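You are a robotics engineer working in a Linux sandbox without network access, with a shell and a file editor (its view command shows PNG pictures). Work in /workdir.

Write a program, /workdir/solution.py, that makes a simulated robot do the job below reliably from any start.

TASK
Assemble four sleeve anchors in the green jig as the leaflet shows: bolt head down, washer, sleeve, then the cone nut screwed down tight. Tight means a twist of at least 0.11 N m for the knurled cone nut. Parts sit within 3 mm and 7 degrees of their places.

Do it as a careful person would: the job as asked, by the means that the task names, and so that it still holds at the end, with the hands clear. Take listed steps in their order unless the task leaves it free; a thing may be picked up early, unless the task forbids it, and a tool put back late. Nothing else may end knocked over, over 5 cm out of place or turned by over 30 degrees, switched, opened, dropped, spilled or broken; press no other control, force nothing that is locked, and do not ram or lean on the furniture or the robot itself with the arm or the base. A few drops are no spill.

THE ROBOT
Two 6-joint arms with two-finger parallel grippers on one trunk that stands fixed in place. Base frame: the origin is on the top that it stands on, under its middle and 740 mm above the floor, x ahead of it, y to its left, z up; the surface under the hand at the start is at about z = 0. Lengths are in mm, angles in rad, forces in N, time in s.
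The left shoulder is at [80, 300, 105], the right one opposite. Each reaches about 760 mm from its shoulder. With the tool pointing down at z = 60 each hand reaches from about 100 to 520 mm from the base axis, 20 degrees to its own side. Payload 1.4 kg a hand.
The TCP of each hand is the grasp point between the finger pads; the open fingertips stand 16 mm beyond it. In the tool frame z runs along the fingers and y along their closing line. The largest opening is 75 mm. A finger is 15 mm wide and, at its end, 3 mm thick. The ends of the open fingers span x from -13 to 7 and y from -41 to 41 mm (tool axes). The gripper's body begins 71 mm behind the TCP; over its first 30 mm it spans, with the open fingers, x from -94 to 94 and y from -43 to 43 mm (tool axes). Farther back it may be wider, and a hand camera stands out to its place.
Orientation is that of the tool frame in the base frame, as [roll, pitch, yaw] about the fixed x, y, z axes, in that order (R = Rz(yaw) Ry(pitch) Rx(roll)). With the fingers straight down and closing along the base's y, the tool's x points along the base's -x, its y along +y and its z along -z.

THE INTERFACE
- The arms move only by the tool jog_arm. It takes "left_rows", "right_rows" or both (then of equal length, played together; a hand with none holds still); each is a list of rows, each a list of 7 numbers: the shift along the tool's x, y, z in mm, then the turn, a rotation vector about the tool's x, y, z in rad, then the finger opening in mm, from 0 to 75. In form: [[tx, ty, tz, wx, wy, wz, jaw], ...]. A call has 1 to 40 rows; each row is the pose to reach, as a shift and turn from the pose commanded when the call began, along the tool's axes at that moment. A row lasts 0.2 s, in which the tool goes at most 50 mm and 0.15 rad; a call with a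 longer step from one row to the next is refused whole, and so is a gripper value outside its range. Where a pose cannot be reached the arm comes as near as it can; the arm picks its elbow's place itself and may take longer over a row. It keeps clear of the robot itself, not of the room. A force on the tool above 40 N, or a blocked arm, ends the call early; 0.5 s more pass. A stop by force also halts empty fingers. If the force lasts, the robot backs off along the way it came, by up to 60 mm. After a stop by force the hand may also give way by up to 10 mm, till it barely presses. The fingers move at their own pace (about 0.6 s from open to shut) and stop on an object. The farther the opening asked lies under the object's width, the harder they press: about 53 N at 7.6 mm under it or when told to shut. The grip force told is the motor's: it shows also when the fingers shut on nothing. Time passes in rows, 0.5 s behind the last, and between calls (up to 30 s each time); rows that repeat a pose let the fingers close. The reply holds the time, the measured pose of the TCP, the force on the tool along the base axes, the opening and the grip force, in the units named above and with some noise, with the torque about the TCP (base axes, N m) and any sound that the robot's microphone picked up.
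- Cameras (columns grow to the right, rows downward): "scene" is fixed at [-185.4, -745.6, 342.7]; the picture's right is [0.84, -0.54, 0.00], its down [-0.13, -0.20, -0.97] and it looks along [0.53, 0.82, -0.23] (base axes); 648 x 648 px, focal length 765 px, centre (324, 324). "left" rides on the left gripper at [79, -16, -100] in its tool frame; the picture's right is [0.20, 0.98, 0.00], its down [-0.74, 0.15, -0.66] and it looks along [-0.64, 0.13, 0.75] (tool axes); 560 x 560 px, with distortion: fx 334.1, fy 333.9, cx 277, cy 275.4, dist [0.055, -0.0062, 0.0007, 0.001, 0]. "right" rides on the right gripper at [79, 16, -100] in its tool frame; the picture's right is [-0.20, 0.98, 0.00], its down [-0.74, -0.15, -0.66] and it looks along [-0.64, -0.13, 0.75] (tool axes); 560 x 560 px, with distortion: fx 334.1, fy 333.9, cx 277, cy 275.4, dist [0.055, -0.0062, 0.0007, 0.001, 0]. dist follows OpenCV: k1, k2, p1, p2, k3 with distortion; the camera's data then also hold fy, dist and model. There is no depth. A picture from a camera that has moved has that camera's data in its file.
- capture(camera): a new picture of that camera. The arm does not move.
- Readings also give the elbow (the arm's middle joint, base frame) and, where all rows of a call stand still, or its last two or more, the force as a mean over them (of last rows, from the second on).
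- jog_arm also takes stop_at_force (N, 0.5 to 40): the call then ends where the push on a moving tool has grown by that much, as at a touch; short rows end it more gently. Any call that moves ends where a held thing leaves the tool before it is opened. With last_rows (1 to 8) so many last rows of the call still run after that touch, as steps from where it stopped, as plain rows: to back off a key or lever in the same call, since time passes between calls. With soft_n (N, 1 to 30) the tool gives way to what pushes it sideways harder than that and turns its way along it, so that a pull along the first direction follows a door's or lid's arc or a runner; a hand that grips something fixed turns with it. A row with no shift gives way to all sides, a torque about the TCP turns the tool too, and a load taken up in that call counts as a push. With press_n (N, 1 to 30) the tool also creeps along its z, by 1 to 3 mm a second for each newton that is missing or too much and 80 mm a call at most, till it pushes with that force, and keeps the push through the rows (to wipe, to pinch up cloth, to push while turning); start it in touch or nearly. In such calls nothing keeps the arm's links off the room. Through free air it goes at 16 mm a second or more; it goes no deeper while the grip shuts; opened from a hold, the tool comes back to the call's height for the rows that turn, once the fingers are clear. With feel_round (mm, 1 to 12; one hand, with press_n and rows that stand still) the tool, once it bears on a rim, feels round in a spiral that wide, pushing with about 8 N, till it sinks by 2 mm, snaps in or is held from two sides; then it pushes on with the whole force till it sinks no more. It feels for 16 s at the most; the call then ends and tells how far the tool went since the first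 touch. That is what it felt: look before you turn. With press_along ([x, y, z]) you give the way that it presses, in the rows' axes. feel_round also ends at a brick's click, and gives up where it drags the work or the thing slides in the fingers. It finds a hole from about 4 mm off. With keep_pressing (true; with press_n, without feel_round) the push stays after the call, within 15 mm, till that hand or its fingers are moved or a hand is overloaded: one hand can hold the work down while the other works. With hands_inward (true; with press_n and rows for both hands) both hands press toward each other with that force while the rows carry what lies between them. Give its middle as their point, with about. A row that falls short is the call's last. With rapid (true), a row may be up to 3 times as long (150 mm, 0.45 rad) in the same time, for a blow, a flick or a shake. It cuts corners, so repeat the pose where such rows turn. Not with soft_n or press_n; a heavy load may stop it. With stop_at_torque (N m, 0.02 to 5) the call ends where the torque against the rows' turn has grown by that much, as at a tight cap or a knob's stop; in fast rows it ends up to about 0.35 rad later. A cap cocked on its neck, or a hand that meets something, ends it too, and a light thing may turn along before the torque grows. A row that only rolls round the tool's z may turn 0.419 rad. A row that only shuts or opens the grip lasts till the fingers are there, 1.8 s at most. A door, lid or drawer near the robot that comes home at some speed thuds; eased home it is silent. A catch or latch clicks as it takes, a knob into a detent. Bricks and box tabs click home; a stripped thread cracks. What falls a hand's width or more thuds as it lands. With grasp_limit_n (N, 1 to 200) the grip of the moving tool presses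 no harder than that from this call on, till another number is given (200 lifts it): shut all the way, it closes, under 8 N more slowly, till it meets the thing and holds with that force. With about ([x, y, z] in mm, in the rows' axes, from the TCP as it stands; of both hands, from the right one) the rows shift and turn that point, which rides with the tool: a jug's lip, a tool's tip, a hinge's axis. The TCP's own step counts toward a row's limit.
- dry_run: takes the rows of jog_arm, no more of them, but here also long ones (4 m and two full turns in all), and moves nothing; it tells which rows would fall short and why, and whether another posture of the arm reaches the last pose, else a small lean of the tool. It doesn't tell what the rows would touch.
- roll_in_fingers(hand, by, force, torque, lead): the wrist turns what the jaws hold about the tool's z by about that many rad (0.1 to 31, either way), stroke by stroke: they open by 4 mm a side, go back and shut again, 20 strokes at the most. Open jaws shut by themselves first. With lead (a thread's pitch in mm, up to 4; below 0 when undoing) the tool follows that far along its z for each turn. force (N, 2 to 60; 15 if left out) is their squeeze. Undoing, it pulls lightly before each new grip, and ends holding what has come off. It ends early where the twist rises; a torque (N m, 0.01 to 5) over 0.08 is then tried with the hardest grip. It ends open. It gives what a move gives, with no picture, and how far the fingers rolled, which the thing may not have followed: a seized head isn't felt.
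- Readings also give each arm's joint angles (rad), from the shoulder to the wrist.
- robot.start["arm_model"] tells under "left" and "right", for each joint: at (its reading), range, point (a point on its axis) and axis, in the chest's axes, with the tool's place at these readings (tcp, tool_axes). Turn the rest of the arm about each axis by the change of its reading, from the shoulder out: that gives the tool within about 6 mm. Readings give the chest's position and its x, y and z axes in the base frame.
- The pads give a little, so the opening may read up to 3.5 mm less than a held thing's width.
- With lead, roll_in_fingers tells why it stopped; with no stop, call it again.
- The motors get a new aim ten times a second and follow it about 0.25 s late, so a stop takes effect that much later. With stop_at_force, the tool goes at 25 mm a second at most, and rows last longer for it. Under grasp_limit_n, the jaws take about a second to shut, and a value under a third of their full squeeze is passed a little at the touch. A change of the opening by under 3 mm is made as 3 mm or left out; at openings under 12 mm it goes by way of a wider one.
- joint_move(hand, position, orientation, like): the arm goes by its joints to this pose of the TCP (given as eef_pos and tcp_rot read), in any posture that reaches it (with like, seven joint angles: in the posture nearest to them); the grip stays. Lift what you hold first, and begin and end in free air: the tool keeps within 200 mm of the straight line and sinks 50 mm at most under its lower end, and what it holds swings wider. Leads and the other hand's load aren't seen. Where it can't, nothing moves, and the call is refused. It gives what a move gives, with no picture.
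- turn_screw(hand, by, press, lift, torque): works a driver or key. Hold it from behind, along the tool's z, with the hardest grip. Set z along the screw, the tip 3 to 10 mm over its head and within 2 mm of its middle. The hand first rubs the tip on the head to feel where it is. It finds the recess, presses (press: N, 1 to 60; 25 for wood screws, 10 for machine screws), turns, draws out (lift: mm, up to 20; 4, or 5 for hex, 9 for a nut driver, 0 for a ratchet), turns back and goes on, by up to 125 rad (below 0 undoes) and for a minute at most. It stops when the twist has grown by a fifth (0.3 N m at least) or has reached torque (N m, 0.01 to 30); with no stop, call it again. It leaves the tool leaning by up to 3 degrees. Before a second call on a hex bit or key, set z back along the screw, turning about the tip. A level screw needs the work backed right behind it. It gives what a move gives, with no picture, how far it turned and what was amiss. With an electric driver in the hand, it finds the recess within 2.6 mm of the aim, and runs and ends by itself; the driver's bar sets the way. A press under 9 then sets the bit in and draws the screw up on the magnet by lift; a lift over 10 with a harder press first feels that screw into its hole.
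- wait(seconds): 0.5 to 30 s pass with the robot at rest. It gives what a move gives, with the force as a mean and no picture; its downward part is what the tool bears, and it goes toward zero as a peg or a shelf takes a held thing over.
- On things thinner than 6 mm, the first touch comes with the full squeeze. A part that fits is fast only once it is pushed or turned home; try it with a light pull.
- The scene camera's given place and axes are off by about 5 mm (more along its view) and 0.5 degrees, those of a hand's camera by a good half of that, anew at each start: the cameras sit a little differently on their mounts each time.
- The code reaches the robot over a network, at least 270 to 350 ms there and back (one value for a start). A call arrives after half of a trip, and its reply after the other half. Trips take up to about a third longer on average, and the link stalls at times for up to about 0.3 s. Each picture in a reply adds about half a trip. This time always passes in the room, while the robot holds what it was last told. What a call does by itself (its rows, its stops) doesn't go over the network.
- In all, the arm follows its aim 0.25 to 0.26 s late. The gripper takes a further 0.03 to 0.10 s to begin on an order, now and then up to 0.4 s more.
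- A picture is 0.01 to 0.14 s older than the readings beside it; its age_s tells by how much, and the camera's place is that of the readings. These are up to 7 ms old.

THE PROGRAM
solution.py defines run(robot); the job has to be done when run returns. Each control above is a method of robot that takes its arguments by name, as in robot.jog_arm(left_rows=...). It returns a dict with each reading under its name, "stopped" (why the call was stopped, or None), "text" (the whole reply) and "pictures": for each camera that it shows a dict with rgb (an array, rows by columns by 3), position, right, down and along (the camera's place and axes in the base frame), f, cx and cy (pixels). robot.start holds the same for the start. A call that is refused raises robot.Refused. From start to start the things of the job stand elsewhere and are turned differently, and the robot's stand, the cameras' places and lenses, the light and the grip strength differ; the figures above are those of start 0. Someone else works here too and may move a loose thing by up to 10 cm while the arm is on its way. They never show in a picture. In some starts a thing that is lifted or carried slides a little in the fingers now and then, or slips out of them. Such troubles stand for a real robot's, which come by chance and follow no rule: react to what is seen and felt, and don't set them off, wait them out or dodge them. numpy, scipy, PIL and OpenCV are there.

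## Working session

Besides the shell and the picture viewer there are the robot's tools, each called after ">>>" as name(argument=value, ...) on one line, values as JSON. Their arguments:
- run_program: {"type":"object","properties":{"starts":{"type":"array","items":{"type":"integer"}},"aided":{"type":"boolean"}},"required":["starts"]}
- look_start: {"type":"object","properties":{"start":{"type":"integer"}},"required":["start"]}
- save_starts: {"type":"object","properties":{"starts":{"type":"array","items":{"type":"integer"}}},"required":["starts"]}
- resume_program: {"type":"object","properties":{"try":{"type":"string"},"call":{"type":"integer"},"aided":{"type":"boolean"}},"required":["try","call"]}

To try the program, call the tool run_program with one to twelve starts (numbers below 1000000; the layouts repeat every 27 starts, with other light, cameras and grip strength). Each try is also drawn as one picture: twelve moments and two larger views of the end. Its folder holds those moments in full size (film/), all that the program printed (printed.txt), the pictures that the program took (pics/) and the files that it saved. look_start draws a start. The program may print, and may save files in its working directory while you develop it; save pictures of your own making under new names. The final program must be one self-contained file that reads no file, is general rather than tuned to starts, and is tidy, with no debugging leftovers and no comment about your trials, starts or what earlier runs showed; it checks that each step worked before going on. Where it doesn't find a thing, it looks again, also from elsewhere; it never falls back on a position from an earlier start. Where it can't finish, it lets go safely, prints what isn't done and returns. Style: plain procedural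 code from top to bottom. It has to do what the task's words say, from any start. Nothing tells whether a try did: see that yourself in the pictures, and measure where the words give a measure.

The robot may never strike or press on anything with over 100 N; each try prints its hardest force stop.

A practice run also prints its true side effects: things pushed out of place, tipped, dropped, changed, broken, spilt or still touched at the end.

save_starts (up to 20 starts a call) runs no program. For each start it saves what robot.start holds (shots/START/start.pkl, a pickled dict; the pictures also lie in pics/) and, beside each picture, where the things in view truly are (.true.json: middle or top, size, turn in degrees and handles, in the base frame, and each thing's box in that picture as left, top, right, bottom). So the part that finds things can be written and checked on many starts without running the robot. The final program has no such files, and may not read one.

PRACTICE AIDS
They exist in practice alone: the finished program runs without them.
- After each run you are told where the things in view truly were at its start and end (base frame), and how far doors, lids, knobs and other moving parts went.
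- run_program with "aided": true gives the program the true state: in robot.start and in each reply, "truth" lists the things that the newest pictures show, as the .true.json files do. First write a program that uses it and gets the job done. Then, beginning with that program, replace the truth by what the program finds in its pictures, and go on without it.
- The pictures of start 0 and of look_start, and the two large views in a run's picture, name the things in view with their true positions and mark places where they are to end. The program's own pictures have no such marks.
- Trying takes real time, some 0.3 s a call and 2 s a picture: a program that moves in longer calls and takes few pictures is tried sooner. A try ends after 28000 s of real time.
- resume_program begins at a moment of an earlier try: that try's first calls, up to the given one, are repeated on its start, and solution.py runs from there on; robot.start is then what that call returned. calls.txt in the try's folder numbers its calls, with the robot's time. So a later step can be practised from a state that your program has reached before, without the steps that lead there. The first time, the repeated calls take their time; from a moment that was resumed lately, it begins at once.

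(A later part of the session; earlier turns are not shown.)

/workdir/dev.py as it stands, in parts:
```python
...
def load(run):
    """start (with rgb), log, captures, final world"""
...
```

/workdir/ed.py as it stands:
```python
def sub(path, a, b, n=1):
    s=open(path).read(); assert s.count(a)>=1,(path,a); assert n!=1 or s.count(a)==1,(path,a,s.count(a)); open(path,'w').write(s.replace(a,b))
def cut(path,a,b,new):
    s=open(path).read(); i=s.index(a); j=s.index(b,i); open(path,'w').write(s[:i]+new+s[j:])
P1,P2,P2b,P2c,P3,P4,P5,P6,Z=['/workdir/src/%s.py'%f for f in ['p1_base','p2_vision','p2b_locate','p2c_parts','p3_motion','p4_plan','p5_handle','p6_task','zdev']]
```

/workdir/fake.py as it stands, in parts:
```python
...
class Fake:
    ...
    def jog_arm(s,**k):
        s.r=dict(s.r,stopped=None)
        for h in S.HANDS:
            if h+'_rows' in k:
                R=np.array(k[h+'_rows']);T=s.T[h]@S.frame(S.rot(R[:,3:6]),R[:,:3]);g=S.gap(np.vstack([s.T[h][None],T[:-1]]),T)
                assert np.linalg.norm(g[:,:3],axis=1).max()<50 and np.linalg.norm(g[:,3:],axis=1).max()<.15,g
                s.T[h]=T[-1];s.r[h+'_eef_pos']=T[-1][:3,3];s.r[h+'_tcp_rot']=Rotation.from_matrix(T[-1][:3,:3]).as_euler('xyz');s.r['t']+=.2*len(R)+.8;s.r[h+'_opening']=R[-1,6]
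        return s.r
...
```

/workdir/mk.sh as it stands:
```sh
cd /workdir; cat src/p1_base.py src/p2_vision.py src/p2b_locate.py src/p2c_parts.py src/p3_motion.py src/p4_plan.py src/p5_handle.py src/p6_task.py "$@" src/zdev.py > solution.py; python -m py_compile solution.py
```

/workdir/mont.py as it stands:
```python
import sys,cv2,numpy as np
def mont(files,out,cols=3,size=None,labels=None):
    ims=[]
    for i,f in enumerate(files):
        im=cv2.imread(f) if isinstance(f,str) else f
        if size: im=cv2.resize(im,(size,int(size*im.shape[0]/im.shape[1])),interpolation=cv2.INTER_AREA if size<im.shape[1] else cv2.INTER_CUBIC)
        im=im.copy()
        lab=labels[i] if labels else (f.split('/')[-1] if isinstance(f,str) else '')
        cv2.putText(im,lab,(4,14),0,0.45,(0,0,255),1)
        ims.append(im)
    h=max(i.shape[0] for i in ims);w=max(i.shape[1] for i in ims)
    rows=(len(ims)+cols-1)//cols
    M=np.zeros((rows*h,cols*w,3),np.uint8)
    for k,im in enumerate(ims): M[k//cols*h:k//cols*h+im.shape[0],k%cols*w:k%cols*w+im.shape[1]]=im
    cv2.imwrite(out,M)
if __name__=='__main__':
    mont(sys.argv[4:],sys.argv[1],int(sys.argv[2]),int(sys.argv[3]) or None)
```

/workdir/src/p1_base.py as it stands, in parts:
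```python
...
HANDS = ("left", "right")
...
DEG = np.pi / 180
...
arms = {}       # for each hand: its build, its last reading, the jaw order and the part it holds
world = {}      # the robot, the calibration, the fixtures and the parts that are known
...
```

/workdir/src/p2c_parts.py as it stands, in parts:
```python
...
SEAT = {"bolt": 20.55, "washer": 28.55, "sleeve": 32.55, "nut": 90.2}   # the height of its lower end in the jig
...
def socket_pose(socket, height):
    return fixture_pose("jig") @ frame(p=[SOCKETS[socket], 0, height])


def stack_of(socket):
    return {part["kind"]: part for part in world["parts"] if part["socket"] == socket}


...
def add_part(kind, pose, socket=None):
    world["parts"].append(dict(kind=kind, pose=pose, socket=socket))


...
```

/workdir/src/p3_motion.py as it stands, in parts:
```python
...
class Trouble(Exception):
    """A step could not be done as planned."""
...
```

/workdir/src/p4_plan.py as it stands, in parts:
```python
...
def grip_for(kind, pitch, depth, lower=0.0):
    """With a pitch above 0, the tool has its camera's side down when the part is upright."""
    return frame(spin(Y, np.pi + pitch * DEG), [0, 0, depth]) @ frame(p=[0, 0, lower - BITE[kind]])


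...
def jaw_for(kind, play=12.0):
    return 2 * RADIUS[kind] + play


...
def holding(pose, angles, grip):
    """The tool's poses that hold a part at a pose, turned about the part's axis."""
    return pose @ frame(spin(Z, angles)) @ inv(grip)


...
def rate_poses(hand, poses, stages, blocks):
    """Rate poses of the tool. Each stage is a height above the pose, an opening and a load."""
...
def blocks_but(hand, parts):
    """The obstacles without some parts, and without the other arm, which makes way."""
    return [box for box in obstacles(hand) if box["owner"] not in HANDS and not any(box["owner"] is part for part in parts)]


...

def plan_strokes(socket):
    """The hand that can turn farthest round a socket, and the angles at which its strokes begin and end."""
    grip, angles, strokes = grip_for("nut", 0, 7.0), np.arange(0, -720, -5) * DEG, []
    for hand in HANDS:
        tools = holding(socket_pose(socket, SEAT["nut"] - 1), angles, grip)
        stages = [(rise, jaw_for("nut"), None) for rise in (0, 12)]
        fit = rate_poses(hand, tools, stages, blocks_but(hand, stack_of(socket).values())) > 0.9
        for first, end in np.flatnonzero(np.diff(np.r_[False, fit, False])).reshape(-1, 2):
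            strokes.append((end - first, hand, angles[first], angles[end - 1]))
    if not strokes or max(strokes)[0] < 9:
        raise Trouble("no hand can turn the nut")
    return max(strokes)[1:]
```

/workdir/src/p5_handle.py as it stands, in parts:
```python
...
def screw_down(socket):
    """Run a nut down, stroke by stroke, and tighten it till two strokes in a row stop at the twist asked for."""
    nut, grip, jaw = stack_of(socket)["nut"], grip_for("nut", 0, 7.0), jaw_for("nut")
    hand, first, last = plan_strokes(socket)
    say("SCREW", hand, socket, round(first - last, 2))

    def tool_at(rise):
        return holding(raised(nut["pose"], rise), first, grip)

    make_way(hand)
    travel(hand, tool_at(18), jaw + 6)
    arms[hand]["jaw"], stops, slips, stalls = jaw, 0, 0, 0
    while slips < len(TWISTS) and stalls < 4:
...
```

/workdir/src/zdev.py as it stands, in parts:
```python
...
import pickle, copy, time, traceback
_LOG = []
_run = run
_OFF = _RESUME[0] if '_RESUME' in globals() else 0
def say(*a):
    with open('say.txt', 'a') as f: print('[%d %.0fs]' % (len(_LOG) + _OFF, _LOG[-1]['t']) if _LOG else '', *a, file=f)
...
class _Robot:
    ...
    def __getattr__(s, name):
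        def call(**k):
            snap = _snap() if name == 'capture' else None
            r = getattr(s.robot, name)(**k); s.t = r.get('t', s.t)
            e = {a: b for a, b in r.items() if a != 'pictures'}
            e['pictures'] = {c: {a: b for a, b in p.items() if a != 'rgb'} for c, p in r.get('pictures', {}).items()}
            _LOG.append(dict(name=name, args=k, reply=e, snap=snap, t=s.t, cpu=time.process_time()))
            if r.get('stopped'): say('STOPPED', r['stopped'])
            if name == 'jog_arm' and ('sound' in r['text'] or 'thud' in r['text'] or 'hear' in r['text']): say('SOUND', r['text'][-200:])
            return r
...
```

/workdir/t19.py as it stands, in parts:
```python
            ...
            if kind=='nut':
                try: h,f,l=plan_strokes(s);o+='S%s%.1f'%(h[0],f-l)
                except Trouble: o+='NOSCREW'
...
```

```bash
cd /workdir && export OMP_NUM_THREADS=1; cat > t40.py <<'EOF'
exec(open('/workdir/dev.py').read())
w,a=pickle.load(open('v/world_11.pkl','rb'));world.update(w);arms.update(a);world['troubles']=0
np.set_printoptions(precision=1,linewidth=250)
world['parts']=[]
for s in range(4):
    for k in KINDS: add_part(k,socket_pose(s,SEAT[k]),s)
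for place in ([192,191,109],[227,179,165],[176,-1,-172],[193,25,177],[214,136,-49]):
  world['state'][48:51]=np.array(place)*[1,1,DEG]
  for p in world['parts']: p['pose']=socket_pose(p['socket'],SEAT[p['kind']])
  for s in (0,3):
    o=[]
    for hand in HANDS:
      for pitch in (0,8,16,-8):
        grip,angles=grip_for('nut',pitch,7.),np.arange(0,-720,-5)*DEG
        tools=holding(socket_pose(s,SEAT['nut']-1),angles,grip)
        fit=rate_poses(hand,tools,[(r,jaw_for('nut'),None) for r in (0,12)],blocks_but(hand,stack_of(s).values()))>.9
        r=np.flatnonzero(np.diff(np.r_[False,fit,False])).reshape(-1,2)
        o.append('%s%d:%.1f'%(hand[0],pitch,max([0]+list(r[:,1]-r[:,0]))*5*DEG))
    print(socket_pose(s,0)[:2,3],*o)
EOF
python t40.py
```

```text
[216.4 120.1] l0:4.4 l8:4.2 l16:4.0 l-8:4.5 r0:0.1 r8:0.0 r16:2.6 r-8:0.4
[167.6 261.9] l0:1.0 l8:1.0 l16:0.9 l-8:2.3 r0:0.0 r8:0.0 r16:0.0 r-8:0.0
[299.4 159.6] l0:4.3 l8:4.1 l16:3.9 l-8:4.5 r0:0.0 r8:0.0 r16:0.0 r-8:0.0
[154.6 198.4] l0:4.5 l8:3.8 l16:1.6 l-8:4.3 r0:0.0 r8:0.0 r16:0.0 r-8:0.0
[250.3   9.4] l0:4.3 l8:4.1 l16:3.9 l-8:1.2 r0:4.3 r8:4.2 r16:3.9 r-8:1.2
[101.7 -11.4] l0:4.3 l8:4.1 l16:2.9 l-8:1.7 r0:3.0 r8:3.2 r16:3.0 r-8:3.1
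[267.9  21.1] l0:4.3 l8:4.1 l16:3.9 l-8:1.2 r0:4.3 r8:4.1 r16:3.8 r-8:1.0
[118.1  28.9] l0:4.4 l8:4.2 l16:4.0 l-8:4.5 r0:4.3 r8:4.1 r16:2.9 r-8:1.6
[164.8 192.6] l0:4.6 l8:4.1 l16:1.9 l-8:4.6 r0:0.0 r8:0.0 r16:0.0 r-8:0.0
[263.2  79.4] l0:4.4 l8:4.2 l16:4.0 l-8:1.9 r0:0.5 r8:2.9 r16:3.0 r-8:0.6
```

```bash
cd /workdir && export OMP_NUM_THREADS=1; python - <<'EOF'
from ed import *
cut(P4,'def plan_strokes','''    if not strokes or''','''def plan_strokes(socket):
    """The hand that can turn farthest round a socket, its grip, and the angles at which its strokes begin and end."""
    angles, strokes = np.arange(0, -720, -5) * DEG, []
    for hand, pitch in product(HANDS, (0, -8, 8)):
        tools = holding(socket_pose(socket, SEAT["nut"] - 1), angles, grip_for("nut", pitch, 7.0))
        stages = [(rise, jaw_for("nut"), None) for rise in (0, 12)]
        fit = rate_poses(hand, tools, stages, blocks_but(hand, stack_of(socket).values())) > 0.9
        for first, end in np.flatnonzero(np.diff(np.r_[False, fit, False])).reshape(-1, 2):
            strokes.append(((end - first) * (0.6 if pitch else 1), hand, pitch, angles[first], angles[end - 1]))
''')
s=open(P4).read(); s=s[:s.index('    if not strokes or')]+'''    if not strokes or max(strokes)[0] < 6:
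        raise Trouble("no hand can turn the nut")
    _, hand, pitch, first, last = max(strokes)
    return hand, grip_for("nut", pitch, 7.0), first, last
'''; open(P4,'w').write(s)
sub(P5,'''    nut, grip, jaw = stack_of(socket)["nut"], grip_for("nut", 0, 7.0), jaw_for("nut")
    hand, first, last = plan_strokes(socket)
''','''    nut, jaw = stack_of(socket)["nut"], jaw_for("nut")
    hand, grip, first, last = plan_strokes(socket)
''')
sub('t19.py',"h,f,l=plan_strokes(s)","h,_,f,l=plan_strokes(s)")
sub(Z,'''            r = getattr(s.robot, name)(**k); s.t''','''            if name == 'jog_arm' and _DROPS: k = s.drop(k)
            r = getattr(s.robot, name)(**k)
            if name == 'jog_arm' and s.shut: r = s.robot.jog_arm(**s.shut); s.shut = None
            s.t''')
sub(Z,'''s.t = 0
''','''s.t = 0; s.shut = None; s.rng = np.random.default_rng(int(abs(robot.start['left_contact_force'][2] * 1000) + robot.start['left_eef_pos'][0] * 10))
    def drop(s, k):
        hand = 'left' if 'left_rows' in k else 'right'; part = arms[hand]['held']; rows = np.array(k[hand + '_rows'])
        if part is None or len(rows) < 7 or rows[0, 6] > 0 or len(k) > 1 or s.rng.random() > _DROPS.get(part['kind'], 0): return k
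        at = s.rng.integers(2, len(rows) - 2); rows[at:, 6] = 45; say('INJECT', part['kind'], at, len(rows))
        s.shut = {hand + '_rows': [[0.] * 7]}
        return {hand + '_rows': rows.tolist()}
''')
sub(Z,"_LOG = []\n","_LOG = []\n_DROPS = globals().get('_DROPS', {})\n")
EOF
bash mk.sh; python t19.py 11 | tail -1; df -h /workdir | tail -1; du -sh runs; ps aux | grep -c "mon" ; cat /tmp/mon.txt | tail -2; cat fake.py | head -30
```

```text
11 nut l8(1.4)Sl2.2 l8(1.9)Sl4.5 Ll-56(1.6)[300,150]>l0(1.9)Sl4.4 Lr68(1.3)[370,-20]>l8(1.8)Sl4.3 5s
/dev/vda        252G  3.1G   79G   4% /
1.2G	runs
2
01:32:00 375 1 0.95
01:33:00 367 1 0.54
# kinematic stand-in for dry tests of motion code: returns commanded poses and a fixed picture
import pickle,numpy as np,sys,time
from scipy.spatial.transform import Rotation
import solution as S
class Fake:
    Refused=ValueError
    def __init__(s,n): s.start=pickle.load(open(f'/workdir/shots/{n}/start.pkl','rb'));s.r=dict(s.start);s.T={h:S.frame(Rotation.from_euler('xyz',s.r[h+'_tcp_rot']).as_matrix(),s.r[h+'_eef_pos']) for h in S.HANDS}
    def jog_arm(s,**k):
        s.r=dict(s.r,stopped=None)
        for h in S.HANDS:
            if h+'_rows' in k:
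                R=np.array(k[h+'_rows']);T=s.T[h]@S.frame(S.rot(R[:,3:6]),R[:,:3]);g=S.gap(np.vstack([s.T[h][None],T[:-1]]),T)
                assert np.linalg.norm(g[:,:3],axis=1).max()<50 and np.linalg.norm(g[:,3:],axis=1).max()<.15,g
                s.T[h]=T[-1];s.r[h+'_eef_pos']=T[-1][:3,3];s.r[h+'_tcp_rot']=Rotation.from_matrix(T[-1][:3,:3]).as_euler('xyz');s.r['t']+=.2*len(R)+.8;s.r[h+'_opening']=R[-1,6]
        return s.r
    def capture(s,camera): p=dict(s.start['pictures'][camera]);p['rgb']=p['rgb']*0+128;return dict(pictures={camera:p})
import os;os.chdir('/tmp');S.run(Fake(int(sys.argv[1])))
```

>>> run_program(starts=[2,3,5,7,8,9,11,15,19], aided=true)

```text
start 2: the program ran to its end; ended at 1545 s after 642 calls; force stops 0; side effects: none; picture: runs/017_start2/film.png
truly, at the start (base frame, mm): anchor jig middle [210.0, 82.0, 14.0], turned 28.0 degrees; hex bolt middle [252.0, 433.0, 52.0], turned -94.0 degrees; anchor sleeve middle [234.0, -109.0, 41.0], turned -80.0 degrees; hex bolt middle [248.0, 376.0, 52.0], turned -94.0 degrees; broad washer middle [184.0, 381.0, 23.0], turned -94.0 degrees; anchor sleeve middle [194.0, -206.0, 41.0], turned -169.0 degrees; hex bolt middle [244.0, 320.0, 52.0], turned -94.0 degrees; broad washer middle [180.0, 324.0, 23.0], turned -94.0 degrees; anchor sleeve middle [261.0, -334.0, 9.0], turned 0.0 degrees; hex bolt middle [239.0, 263.0, 52.0], turned -94.0 degrees; broad washer middle [176.0, 267.0, 23.0], turned -94.0 degrees; anchor sleeve middle [314.0, -158.0, 9.0], turned -90.0 degrees; knurled cone nut middle [194.0, -168.0, 22.0], turned -122.0 degrees; knurled cone nut middle [129.0, -160.0, 9.0], turned -84.0 degrees; knurled cone nut middle [290.0, -226.0, 10.0], turned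 -58.0 degrees; knurled cone nut middle [197.0, -270.0, 22.0], turned -177.0 degrees
truly, at the end (base frame, mm): anchor jig middle [210.0, 82.0, 14.0], turned 28.0 degrees; hex bolt middle [276.0, 117.0, 60.0], turned -93.0 degrees; broad washer middle [276.0, 117.0, 30.0], turned -103.0 degrees; anchor sleeve middle [143.0, 47.0, 61.0], turned 123.0 degrees; hex bolt middle [232.0, 94.0, 60.0], turned -34.0 degrees; broad washer middle [233.0, 93.0, 30.0], turned -122.0 degrees; anchor sleeve middle [189.0, 70.0, 61.0], turned 73.0 degrees; hex bolt middle [188.0, 70.0, 60.0], turned -36.0 degrees; broad washer middle [189.0, 70.0, 30.0], turned -120.0 degrees; anchor sleeve middle [276.0, 118.0, 61.0], turned 93.0 degrees; hex bolt middle [144.0, 47.0, 60.0], turned -96.0 degrees; broad washer middle [144.0, 48.0, 30.0], turned 130.0 degrees; anchor sleeve middle [232.0, 94.0, 61.0], turned -174.0 degrees; knurled cone nut middle [144.0, 47.0, 100.0], turned 107.0 degrees; knurled cone nut middle [129.0, -160.0, 9.0], turned -84.0 degrees; knurled cone nut middle [290.0, -226.0, 10.0], turned -58.0 degrees
trouble: the arm did not get there: out of reach
trouble: the arm did not get there: out of reach
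trouble: the arm did not get there: out of reach
trouble: there is no clear way
trouble: the arm did not get there: out of reach
trouble: there is no clear way
trouble: the arm did not get there: out of reach
trouble: the arm did not get there: out of reach
trouble: the arm did not get there: out of reach
trouble: the arm did not get there: out of reach
trouble: the arm did not get there: out of reach
trouble: the arm did not get there: out of reach
trouble: the arm did not get there: out of reach
trouble: the arm did not get there: out of reach
trouble: the arm did not get there: out of reach
trouble: the arm did not get there: out of reach
anchor 1 is done, tightened to 0.20 N m
anchor 2 is done, tightened to 0.20 N m
anchor 3 is not done: it has no nut
anchor 4 is not done: it has no nut
cpu 219 calls 642

start 3: the program ran to its end; ended at 1917 s after 715 calls; force stops 0; side effects: none; picture: runs/017_start3/film.png
truly, at the start (base frame, mm): anchor jig middle [176.0, -1.0, 14.0], turned -172.0 degrees; hex bolt middle [233.0, 406.0, 52.0], turned -75.0 degrees; anchor sleeve middle [275.0, -338.0, 9.0], turned -176.0 degrees; hex bolt middle [248.0, 351.0, 52.0], turned -75.0 degrees; broad washer middle [186.0, 334.0, 23.0], turned -75.0 degrees; anchor sleeve middle [281.0, -246.0, 29.0], turned -20.0 degrees; hex bolt middle [263.0, 295.0, 52.0], turned -75.0 degrees; broad washer middle [201.0, 279.0, 23.0], turned -75.0 degrees; anchor sleeve middle [284.0, -177.0, 29.0], turned 95.0 degrees; hex bolt middle [278.0, 240.0, 52.0], turned -75.0 degrees; broad washer middle [216.0, 224.0, 23.0], turned -75.0 degrees; anchor sleeve middle [114.0, -123.0, 9.0], turned 90.0 degrees; knurled cone nut middle [198.0, -247.0, 22.0], turned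 -15.0 degrees; knurled cone nut middle [212.0, -319.0, 9.0], turned -5.0 degrees; hex bolt board middle [225.0, 315.0, 14.0], turned -75.0 degrees; sleeve board middle [210.0, -180.0, 15.0], turned -90.0 degrees
truly, at the end (base frame, mm): anchor jig middle [176.0, -1.0, 14.0], turned -172.0 degrees; anchor sleeve middle [201.0, 3.0, 61.0], turned 175.0 degrees; broad washer middle [200.0, 3.0, 30.0], turned 67.0 degrees; anchor sleeve middle [383.0, -135.0, 10.0], turned -40.0 degrees; broad washer middle [151.0, -5.0, 30.0], turned -86.0 degrees; anchor sleeve middle [102.0, -12.0, 61.0], turned 137.0 degrees; hex bolt middle [102.0, -12.0, 60.0], turned 128.0 degrees; broad washer middle [101.0, -12.0, 30.0], turned -12.0 degrees; anchor sleeve middle [152.0, -5.0, 61.0], turned 7.0 degrees; knurled cone nut middle [151.0, -5.0, 100.0], turned -35.0 degrees; knurled cone nut middle [201.0, 3.0, 100.0], turned -45.0 degrees; knurled cone nut middle [212.0, -319.0, 9.0], turned -5.0 degrees; hex bolt board middle [225.0, 315.0, 14.0], turned -75.0 degrees; blue cloth middle [85.0, -632.0, 20.0], its own corners [[91.0, -512.0, 1.0], [129.0, -624.0, 3.0], [8.0, -690.0, 1.0], [29.0, -565.0, 1.0]], 29% lying open; sleeve board middle [210.0, -180.0, 15.0], turned -90.0 degrees
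trouble: the sleeve has left the fingers
trouble: the sleeve is not where it was
trouble: the sleeve has left the fingers
trouble: no sleeve can be taken
trouble: no sleeve can be taken
trouble: no sleeve can be taken
trouble: no sleeve can be taken
trouble: no sleeve can be taken
trouble: no sleeve can be taken
trouble: no sleeve can be taken
trouble: no sleeve can be taken
trouble: the nut does not show in its place
trouble: the sleeve is not where it was
trouble: no sleeve can be taken
trouble: no sleeve can be taken
trouble: no sleeve can be taken
trouble: no sleeve can be taken
trouble: no sleeve can be taken
trouble: no sleeve can be taken
trouble: no sleeve can be taken
anchor 1 is not done: it has no sleeve, nut
anchor 2 is done, tightened to 0.20 N m
anchor 3 is done, tightened to 0.20 N m
anchor 4 is not done: it has no sleeve, nut
cpu 394 calls 715

start 5: the program ran to its end; ended at 1404 s after 573 calls; force stops 0; side effects: none; picture: runs/017_start5/film.png
truly, at the start (base frame, mm): anchor jig middle [265.0, 60.0, 14.0], turned 38.0 degrees; hex bolt middle [245.0, 390.0, 52.0], turned -73.0 degrees; broad washer middle [184.0, 372.0, 23.0], turned -73.0 degrees; anchor sleeve middle [265.0, -150.0, 41.0], turned 77.0 degrees; hex bolt middle [262.0, 335.0, 52.0], turned -73.0 degrees; broad washer middle [200.0, 317.0, 23.0], turned -73.0 degrees; anchor sleeve middle [335.0, -256.0, 29.0], turned 162.0 degrees; hex bolt middle [278.0, 281.0, 52.0], turned -73.0 degrees; broad washer middle [217.0, 262.0, 23.0], turned -73.0 degrees; anchor sleeve middle [316.0, -291.0, 41.0], turned 113.0 degrees; hex bolt middle [294.0, 226.0, 52.0], turned -73.0 degrees; broad washer middle [233.0, 208.0, 23.0], turned -73.0 degrees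; anchor sleeve middle [230.0, -301.0, 41.0], turned 42.0 degrees; knurled cone nut middle [227.0, -238.0, 22.0], turned 15.0 degrees; knurled cone nut middle [190.0, -207.0, 10.0], turned -65.0 degrees; knurled cone nut middle [290.0, -361.0, 9.0], turned -4.0 degrees
truly, at the end (base frame, mm): anchor jig middle [265.0, 60.0, 14.0], turned 38.0 degrees; hex bolt middle [324.0, 107.0, 60.0], turned -85.0 degrees; broad washer middle [324.0, 106.0, 30.0], turned 73.0 degrees; anchor sleeve middle [206.0, 13.0, 61.0], turned -177.0 degrees; hex bolt middle [285.0, 75.0, 60.0], turned -26.0 degrees; broad washer middle [285.0, 75.0, 30.0], turned -117.0 degrees; anchor sleeve middle [246.0, 44.0, 61.0], turned -153.0 degrees; hex bolt middle [245.0, 45.0, 60.0], turned 154.0 degrees; broad washer middle [245.0, 44.0, 30.0], turned -167.0 degrees; anchor sleeve middle [284.0, 76.0, 61.0], turned -84.0 degrees; broad washer middle [205.0, 13.0, 30.0], turned -46.0 degrees; anchor sleeve middle [325.0, 106.0, 61.0], turned 85.0 degrees; knurled cone nut middle [206.0, 14.0, 100.0], turned -32.0 degrees; knurled cone nut middle [245.0, 45.0, 100.0], turned 76.0 degrees; knurled cone nut middle [324.0, 107.0, 100.0], turned -154.0 degrees; knurled cone nut middle [285.0, 75.0, 100.0], turned 30.0 degrees
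anchor 1 is done, tightened to 0.20 N m
anchor 2 is done, tightened to 0.20 N m
anchor 3 is done, tightened to 0.20 N m
anchor 4 is done, tightened to 0.20 N m
cpu 111 calls 573

start 7: the program ran to its end; ended at 1563 s after 629 calls; force stops 0; side effects: none; picture: runs/017_start7/film.png
truly, at the start (base frame, mm): anchor jig middle [241.0, 161.0, 14.0], turned 2.0 degrees; hex bolt middle [258.0, 481.0, 52.0], turned -77.0 degrees; broad washer middle [196.0, 466.0, 23.0], turned -77.0 degrees; anchor sleeve middle [247.0, -117.0, 41.0], turned 115.0 degrees; hex bolt middle [271.0, 425.0, 52.0], turned -77.0 degrees; broad washer middle [209.0, 410.0, 23.0], turned -77.0 degrees; anchor sleeve middle [339.0, -201.0, 29.0], turned 21.0 degrees; hex bolt middle [284.0, 370.0, 52.0], turned -77.0 degrees; broad washer middle [222.0, 355.0, 23.0], turned -77.0 degrees; anchor sleeve middle [217.0, -289.0, 9.0], turned 178.0 degrees; hex bolt middle [297.0, 314.0, 52.0], turned -77.0 degrees; broad washer middle [235.0, 300.0, 23.0], turned -77.0 degrees; anchor sleeve middle [296.0, -79.0, 41.0], turned 100.0 degrees; knurled cone nut middle [342.0, -53.0, 9.0], turned -91.0 degrees; knurled cone nut middle [286.0, -195.0, 22.0], turned 117.0 degrees; knurled cone nut middle [201.0, -59.0, 22.0], turned -29.0 degrees
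truly, at the end (base frame, mm): anchor jig middle [241.0, 161.0, 14.0], turned 2.0 degrees; broad washer middle [316.0, 164.0, 30.0], turned -92.0 degrees; anchor sleeve middle [216.0, 161.0, 61.0], turned 113.0 degrees; hex bolt middle [266.0, 162.0, 60.0], turned -62.0 degrees; broad washer middle [266.0, 162.0, 30.0], turned -10.0 degrees; anchor sleeve middle [265.0, 162.0, 61.0], turned -164.0 degrees; hex bolt middle [216.0, 160.0, 60.0], turned -62.0 degrees; broad washer middle [216.0, 160.0, 30.0], turned -152.0 degrees; anchor sleeve middle [315.0, 164.0, 61.0], turned -68.0 degrees; hex bolt middle [166.0, 158.0, 60.0], turned -121.0 degrees; broad washer middle [166.0, 159.0, 30.0], turned 156.0 degrees; anchor sleeve middle [167.0, 159.0, 61.0], turned 151.0 degrees; knurled cone nut middle [316.0, 164.0, 100.0], turned -124.0 degrees; knurled cone nut middle [266.0, 162.0, 100.0], turned -168.0 degrees; knurled cone nut middle [216.0, 160.0, 100.0], turned 159.0 degrees; knurled cone nut middle [166.0, 158.0, 100.0], turned 8.0 degrees
anchor 1 is done, tightened to 0.20 N m
anchor 2 is done, tightened to 0.20 N m
anchor 3 is done, tightened to 0.20 N m
anchor 4 is done, tightened to 0.20 N m
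cpu 122 calls 629

start 8: the program ran to its end; ended at 1570 s after 614 calls; force stops 0; side effects: none; picture: runs/017_start8/film.png
truly, at the start (base frame, mm): anchor jig middle [235.0, 225.0, 14.0], turned -90.0 degrees; hex bolt middle [324.0, 578.0, 52.0], turned -98.0 degrees; broad washer middle [260.0, 587.0, 23.0], turned -98.0 degrees; anchor sleeve middle [254.0, -182.0, 9.0], turned 2.0 degrees; hex bolt middle [315.0, 521.0, 52.0], turned -98.0 degrees; broad washer middle [252.0, 531.0, 23.0], turned -98.0 degrees; anchor sleeve middle [287.0, 26.0, 41.0], turned 171.0 degrees; hex bolt middle [307.0, 465.0, 52.0], turned -98.0 degrees; broad washer middle [244.0, 474.0, 23.0], turned -98.0 degrees; anchor sleeve middle [279.0, -32.0, 41.0], turned 144.0 degrees; hex bolt middle [299.0, 409.0, 52.0], turned -98.0 degrees; broad washer middle [236.0, 418.0, 23.0], turned -98.0 degrees; anchor sleeve middle [303.0, -181.0, 9.0], turned 1.0 degrees; knurled cone nut middle [228.0, 55.0, 22.0], turned -90.0 degrees; knurled cone nut middle [313.0, 59.0, 22.0], turned -171.0 degrees; knurled cone nut middle [255.0, -92.0, 22.0], turned -15.0 degrees
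truly, at the end (base frame, mm): anchor jig middle [235.0, 225.0, 14.0], turned -90.0 degrees; broad washer middle [234.0, 299.0, 30.0], turned -145.0 degrees; anchor sleeve middle [234.0, 250.0, 61.0], turned 157.0 degrees; hex bolt middle [235.0, 250.0, 60.0], turned -94.0 degrees; broad washer middle [234.0, 250.0, 30.0], turned 108.0 degrees; anchor sleeve middle [235.0, 149.0, 61.0], turned 106.0 degrees; hex bolt middle [235.0, 200.0, 60.0], turned -33.0 degrees; broad washer middle [235.0, 201.0, 30.0], turned -27.0 degrees; anchor sleeve middle [234.0, 201.0, 61.0], turned 116.0 degrees; hex bolt middle [235.0, 150.0, 60.0], turned -154.0 degrees; broad washer middle [235.0, 150.0, 30.0], turned 170.0 degrees; anchor sleeve middle [235.0, 301.0, 61.0], turned 32.0 degrees; knurled cone nut middle [235.0, 150.0, 100.0], turned 178.0 degrees; knurled cone nut middle [235.0, 200.0, 100.0], turned 9.0 degrees; knurled cone nut middle [235.0, 300.0, 100.0], turned -50.0 degrees; knurled cone nut middle [235.0, 250.0, 100.0], turned 71.0 degrees
trouble: the sleeve has left the fingers
trouble: the sleeve has left the fingers
trouble: the nut is not where it was
anchor 1 is done, tightened to 0.20 N m
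anchor 2 is done, tightened to 0.20 N m
anchor 3 is done, tightened to 0.20 N m
anchor 4 is done, tightened to 0.20 N m
cpu 166 calls 614

start 9: the program ran to its end; ended at 1558 s after 643 calls; force stops 0; side effects: none; picture: runs/017_start9/film.png
truly, at the start (base frame, mm): anchor jig middle [200.0, 56.0, 14.0], turned -172.0 degrees; hex bolt middle [308.0, 357.0, 52.0], turned -83.0 degrees; broad washer middle [244.0, 349.0, 23.0], turned -83.0 degrees; anchor sleeve middle [331.0, -234.0, 29.0], turned 31.0 degrees; hex bolt middle [314.0, 300.0, 52.0], turned -83.0 degrees; broad washer middle [251.0, 293.0, 23.0], turned -83.0 degrees; anchor sleeve middle [330.0, -198.0, 29.0], turned -113.0 degrees; hex bolt middle [321.0, 244.0, 52.0], turned -83.0 degrees; broad washer middle [257.0, 236.0, 23.0], turned -83.0 degrees; anchor sleeve middle [255.0, -285.0, 41.0], turned 179.0 degrees; hex bolt middle [327.0, 187.0, 52.0], turned -83.0 degrees; broad washer middle [264.0, 180.0, 23.0], turned -83.0 degrees; anchor sleeve middle [361.0, -140.0, 9.0], turned 87.0 degrees; knurled cone nut middle [263.0, -319.0, 22.0], turned 99.0 degrees; knurled cone nut middle [182.0, -160.0, 9.0], turned -89.0 degrees; knurled cone nut middle [253.0, -243.0, 22.0], turned 163.0 degrees
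truly, at the end (base frame, mm): anchor jig middle [200.0, 56.0, 14.0], turned -172.0 degrees; hex bolt middle [274.0, 66.0, 60.0], turned -115.0 degrees; broad washer middle [274.0, 66.0, 30.0], turned -75.0 degrees; anchor sleeve middle [174.0, 52.0, 61.0], turned 94.0 degrees; hex bolt middle [225.0, 59.0, 60.0], turned -57.0 degrees; broad washer middle [224.0, 59.0, 30.0], turned -77.0 degrees; anchor sleeve middle [126.0, 45.0, 61.0], turned -118.0 degrees; hex bolt middle [175.0, 53.0, 60.0], turned -55.0 degrees; broad washer middle [175.0, 53.0, 30.0], turned -67.0 degrees; anchor sleeve middle [225.0, 59.0, 61.0], turned -66.0 degrees; broad washer middle [126.0, 45.0, 30.0], turned -45.0 degrees; anchor sleeve middle [274.0, 66.0, 61.0], turned 116.0 degrees; knurled cone nut middle [175.0, 53.0, 100.0], turned 149.0 degrees; knurled cone nut middle [225.0, 59.0, 100.0], turned 72.0 degrees; knurled cone nut middle [126.0, 46.0, 100.0], turned 19.0 degrees; knurled cone nut middle [274.0, 66.0, 100.0], turned 97.0 degrees
trouble: the sleeve has left the fingers
anchor 1 is done, tightened to 0.20 N m
anchor 2 is done, tightened to 0.20 N m
anchor 3 is done, tightened to 0.20 N m
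anchor 4 is done, tightened to 0.20 N m
cpu 149 calls 643

start 11: the program ran to its end; ended at 1368 s after 578 calls; force stops 0; side effects: none; picture: runs/017_start11/film.png
truly, at the start (base frame, mm): anchor jig middle [192.0, 191.0, 14.0], turned 109.0 degrees; hex bolt middle [284.0, 533.0, 52.0], turned -86.0 degrees; broad washer middle [221.0, 528.0, 23.0], turned -86.0 degrees; anchor sleeve middle [292.0, 6.0, 41.0], turned -90.0 degrees; hex bolt middle [289.0, 476.0, 52.0], turned -86.0 degrees; broad washer middle [225.0, 471.0, 23.0], turned -86.0 degrees; anchor sleeve middle [248.0, -158.0, 41.0], turned 153.0 degrees; hex bolt middle [293.0, 419.0, 52.0], turned -86.0 degrees; broad washer middle [229.0, 415.0, 23.0], turned -86.0 degrees; anchor sleeve middle [255.0, -104.0, 41.0], turned 44.0 degrees; hex bolt middle [297.0, 362.0, 52.0], turned -86.0 degrees; broad washer middle [233.0, 358.0, 23.0], turned -86.0 degrees; anchor sleeve middle [287.0, -231.0, 9.0], turned 178.0 degrees; knurled cone nut middle [212.0, 8.0, 22.0], turned -63.0 degrees; knurled cone nut middle [339.0, -56.0, 10.0], turned -32.0 degrees; knurled cone nut middle [337.0, -146.0, 9.0], turned -95.0 degrees
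truly, at the end (base frame, mm): anchor jig middle [192.0, 191.0, 14.0], turned 109.0 degrees; hex bolt middle [216.0, 120.0, 60.0], turned -11.0 degrees; broad washer middle [250.0, 503.0, 14.0], turned -84.0 degrees; anchor sleeve middle [168.0, 263.0, 61.0], turned -66.0 degrees; hex bolt middle [200.0, 167.0, 60.0], turned -75.0 degrees; broad washer middle [200.0, 167.0, 30.0], turned 134.0 degrees; anchor sleeve middle [200.0, 168.0, 61.0], turned -125.0 degrees; hex bolt middle [184.0, 215.0, 60.0], turned -14.0 degrees; broad washer middle [184.0, 214.0, 30.0], turned -137.0 degrees; anchor sleeve middle [183.0, 214.0, 61.0], turned 47.0 degrees; hex bolt middle [168.0, 262.0, 60.0], turned -75.0 degrees; broad washer middle [169.0, 263.0, 30.0], turned -66.0 degrees; anchor sleeve middle [287.0, -231.0, 9.0], turned 178.0 degrees; knurled cone nut middle [249.0, 57.0, 9.0], turned 54.0 degrees; knurled cone nut middle [168.0, 262.0, 100.0], turned -149.0 degrees; knurled cone nut middle [200.0, 167.0, 100.0], turned -174.0 degrees
trouble: the washer has left the fingers
trouble: no washer can be taken
trouble: no washer can be taken
trouble: no washer can be taken
trouble: no washer can be taken
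trouble: no washer can be taken
trouble: no washer can be taken
trouble: no washer can be taken
trouble: the nut has left the fingers
trouble: the nut is not where it was
trouble: there is no clear way
anchor 1 is done, tightened to 0.20 N m
anchor 2 is done, tightened to 0.20 N m
anchor 3 is done, tightened to 0.20 N m
anchor 4 is not done: it has no washer, sleeve, nut
cpu 160 calls 578

start 15: the program ran to its end; ended at 1632 s after 650 calls; force stops 0; side effects: none; picture: runs/017_start15/film.png
truly, at the start (base frame, mm): anchor jig middle [230.0, -12.0, 14.0], turned 150.0 degrees; hex bolt middle [253.0, 360.0, 52.0], turned -68.0 degrees; broad washer middle [193.0, 336.0, 23.0], turned -68.0 degrees; anchor sleeve middle [329.0, -143.0, 29.0], turned 162.0 degrees; hex bolt middle [274.0, 307.0, 52.0], turned -68.0 degrees; broad washer middle [214.0, 283.0, 23.0], turned -68.0 degrees; anchor sleeve middle [326.0, -380.0, 9.0], turned 12.0 degrees; hex bolt middle [294.0, 254.0, 52.0], turned -68.0 degrees; broad washer middle [235.0, 230.0, 23.0], turned -68.0 degrees; anchor sleeve middle [332.0, -248.0, 29.0], turned -149.0 degrees; hex bolt middle [315.0, 201.0, 52.0], turned -68.0 degrees; broad washer middle [256.0, 177.0, 23.0], turned -68.0 degrees; anchor sleeve middle [330.0, -208.0, 29.0], turned 138.0 degrees; knurled cone nut middle [213.0, -158.0, 22.0], turned -73.0 degrees; knurled cone nut middle [278.0, -244.0, 22.0], turned 102.0 degrees; knurled cone nut middle [224.0, -216.0, 22.0], turned -57.0 degrees
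truly, at the end (base frame, mm): anchor jig middle [230.0, -12.0, 14.0], turned 149.0 degrees; hex bolt middle [295.0, -50.0, 60.0], turned 146.0 degrees; broad washer middle [294.0, -50.0, 30.0], turned -111.0 degrees; anchor sleeve middle [166.0, 25.0, 61.0], turned 115.0 degrees; hex bolt middle [252.0, -25.0, 60.0], turned -94.0 degrees; broad washer middle [252.0, -25.0, 30.0], turned -136.0 degrees; anchor sleeve middle [294.0, -51.0, 61.0], turned -41.0 degrees; hex bolt middle [208.0, 1.0, 60.0], turned -95.0 degrees; broad washer middle [209.0, 1.0, 30.0], turned -68.0 degrees; anchor sleeve middle [252.0, -25.0, 61.0], turned 166.0 degrees; hex bolt middle [165.0, 26.0, 60.0], turned -35.0 degrees; broad washer middle [165.0, 26.0, 30.0], turned 166.0 degrees; anchor sleeve middle [208.0, 2.0, 61.0], turned 91.0 degrees; knurled cone nut middle [165.0, 26.0, 100.0], turned 83.0 degrees; knurled cone nut middle [252.0, -25.0, 100.0], turned -44.0 degrees; knurled cone nut middle [208.0, 1.0, 100.0], turned -151.0 degrees
trouble: the arm did not get there: stopped in row 13 (left hand): the arm was blocked; the commanded pose is now the measured one
anchor 1 is done, tightened to 0.20 N m
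anchor 2 is done, tightened to 0.20 N m
anchor 3 is done, tightened to 0.20 N m
anchor 4 is done, tightened to 0.20 N m
cpu 214 calls 650

start 19: the program ran to its end; ended at 1522 s after 608 calls; force stops 0; side effects: none; picture: runs/017_start19/film.png
truly, at the start (base frame, mm): anchor jig middle [227.0, 179.0, 14.0], turned 165.0 degrees; hex bolt middle [298.0, 487.0, 52.0], turned -80.0 degrees; broad washer middle [235.0, 476.0, 23.0], turned -80.0 degrees; anchor sleeve middle [254.0, -120.0, 41.0], turned 60.0 degrees; hex bolt middle [308.0, 431.0, 52.0], turned -80.0 degrees; broad washer middle [245.0, 419.0, 23.0], turned -80.0 degrees; anchor sleeve middle [191.0, -49.0, 29.0], turned -139.0 degrees; hex bolt middle [318.0, 374.0, 52.0], turned -80.0 degrees; broad washer middle [255.0, 363.0, 23.0], turned -80.0 degrees; anchor sleeve middle [221.0, -171.0, 41.0], turned -96.0 degrees; hex bolt middle [328.0, 318.0, 52.0], turned -80.0 degrees; broad washer middle [265.0, 307.0, 23.0], turned -80.0 degrees; anchor sleeve middle [366.0, -43.0, 9.0], turned -87.0 degrees; knurled cone nut middle [285.0, -81.0, 22.0], turned -83.0 degrees; knurled cone nut middle [338.0, -197.0, 10.0], turned 153.0 degrees; knurled cone nut middle [233.0, -231.0, 22.0], turned -116.0 degrees
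truly, at the end (base frame, mm): anchor jig middle [227.0, 179.0, 14.0], turned 165.0 degrees; hex bolt middle [299.0, 159.0, 60.0], turned -140.0 degrees; broad washer middle [299.0, 160.0, 30.0], turned -131.0 degrees; anchor sleeve middle [202.0, 185.0, 61.0], turned 42.0 degrees; hex bolt middle [251.0, 172.0, 60.0], turned -19.0 degrees; broad washer middle [251.0, 172.0, 30.0], turned 171.0 degrees; anchor sleeve middle [154.0, 199.0, 61.0], turned -65.0 degrees; hex bolt middle [203.0, 186.0, 60.0], turned -79.0 degrees; broad washer middle [203.0, 185.0, 30.0], turned -109.0 degrees; anchor sleeve middle [252.0, 172.0, 61.0], turned -173.0 degrees; hex bolt middle [155.0, 199.0, 60.0], turned -18.0 degrees; broad washer middle [154.0, 199.0, 30.0], turned -65.0 degrees; anchor sleeve middle [299.0, 160.0, 61.0], turned 77.0 degrees; knurled cone nut middle [155.0, 199.0, 100.0], turned 137.0 degrees; knurled cone nut middle [251.0, 172.0, 100.0], turned -15.0 degrees; knurled cone nut middle [203.0, 186.0, 100.0], turned 86.0 degrees
trouble: the socket is out of reach
anchor 1 is done, tightened to 0.20 N m
anchor 2 is done, tightened to 0.20 N m
anchor 3 is done, tightened to 0.20 N m
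anchor 4 is done, tightened to 0.20 N m
cpu 117 calls 608
```

```bash
cd /workdir; ls; ls runs 2>/dev/null | tail -30; tail -5 /tmp/mon.txt; wc -l src/*
```

```text
__pycache__
calls.py
dev.py
ed.py
fake.py
mk.sh
mkres.py
mont.py
old
pics
runs
shots
solution.py
src
start0
summ.py
t1.py
t10.py
t11.py
t12.py
t13.py
t14.py
t15.py
t16.py
t17.py
t18.py
t19.py
t2.py
t20.py
t21.py
t22.py
t23.py
t24.py
t25.py
t26.py
t27.py
t28.py
t29.py
t3.py
t30.py
t31.py
t32.py
t33.py
t34.py
t35.py
t36.py
t37.py
t38.py
t39.py
t4.py
t40.py
t5.py
t6.py
t7.py
t8.py
t9.py
t9b.py
tr.py
v
009_start4
009_start5
009_start6
009_start7
009_start8
009_start9
010_start15
010_start4
010_start5
011_start15
011_start4
011_start5
012_start4
013_start4
014_start0
014_start1
014_start4
014_start6
015_start4
016_start1
016_start4
017_start11
017_start15
017_start19
017_start2
017_start3
017_start5
017_start7
017_start8
017_start9
02:37:03 543 7 0.26
02:38:03 377 2 0.09
02:39:03 373 1 0.28
02:40:03 354 1 0.10
02:41:03 339 1 0.04
     3 src/_res.py
    33 src/e10.py
    35 src/e2.py
    47 src/e3.py
    23 src/e4.py
    15 src/e5.py
    16 src/e6.py
    79 src/e7.py
    69 src/e8.py
    26 src/e9.py
    26 src/exp_base.py
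    46 src/kin.py
   229 src/p1_base.py
   334 src/p2_vision.py
   260 src/p2b_locate.py
   303 src/p2c_parts.py
   305 src/p3_motion.py
   260 src/p4_plan.py
   279 src/p5_handle.py
   205 src/p6_task.py
    52 src/vis0.py
    46 src/zdev.py
  2691 total
```

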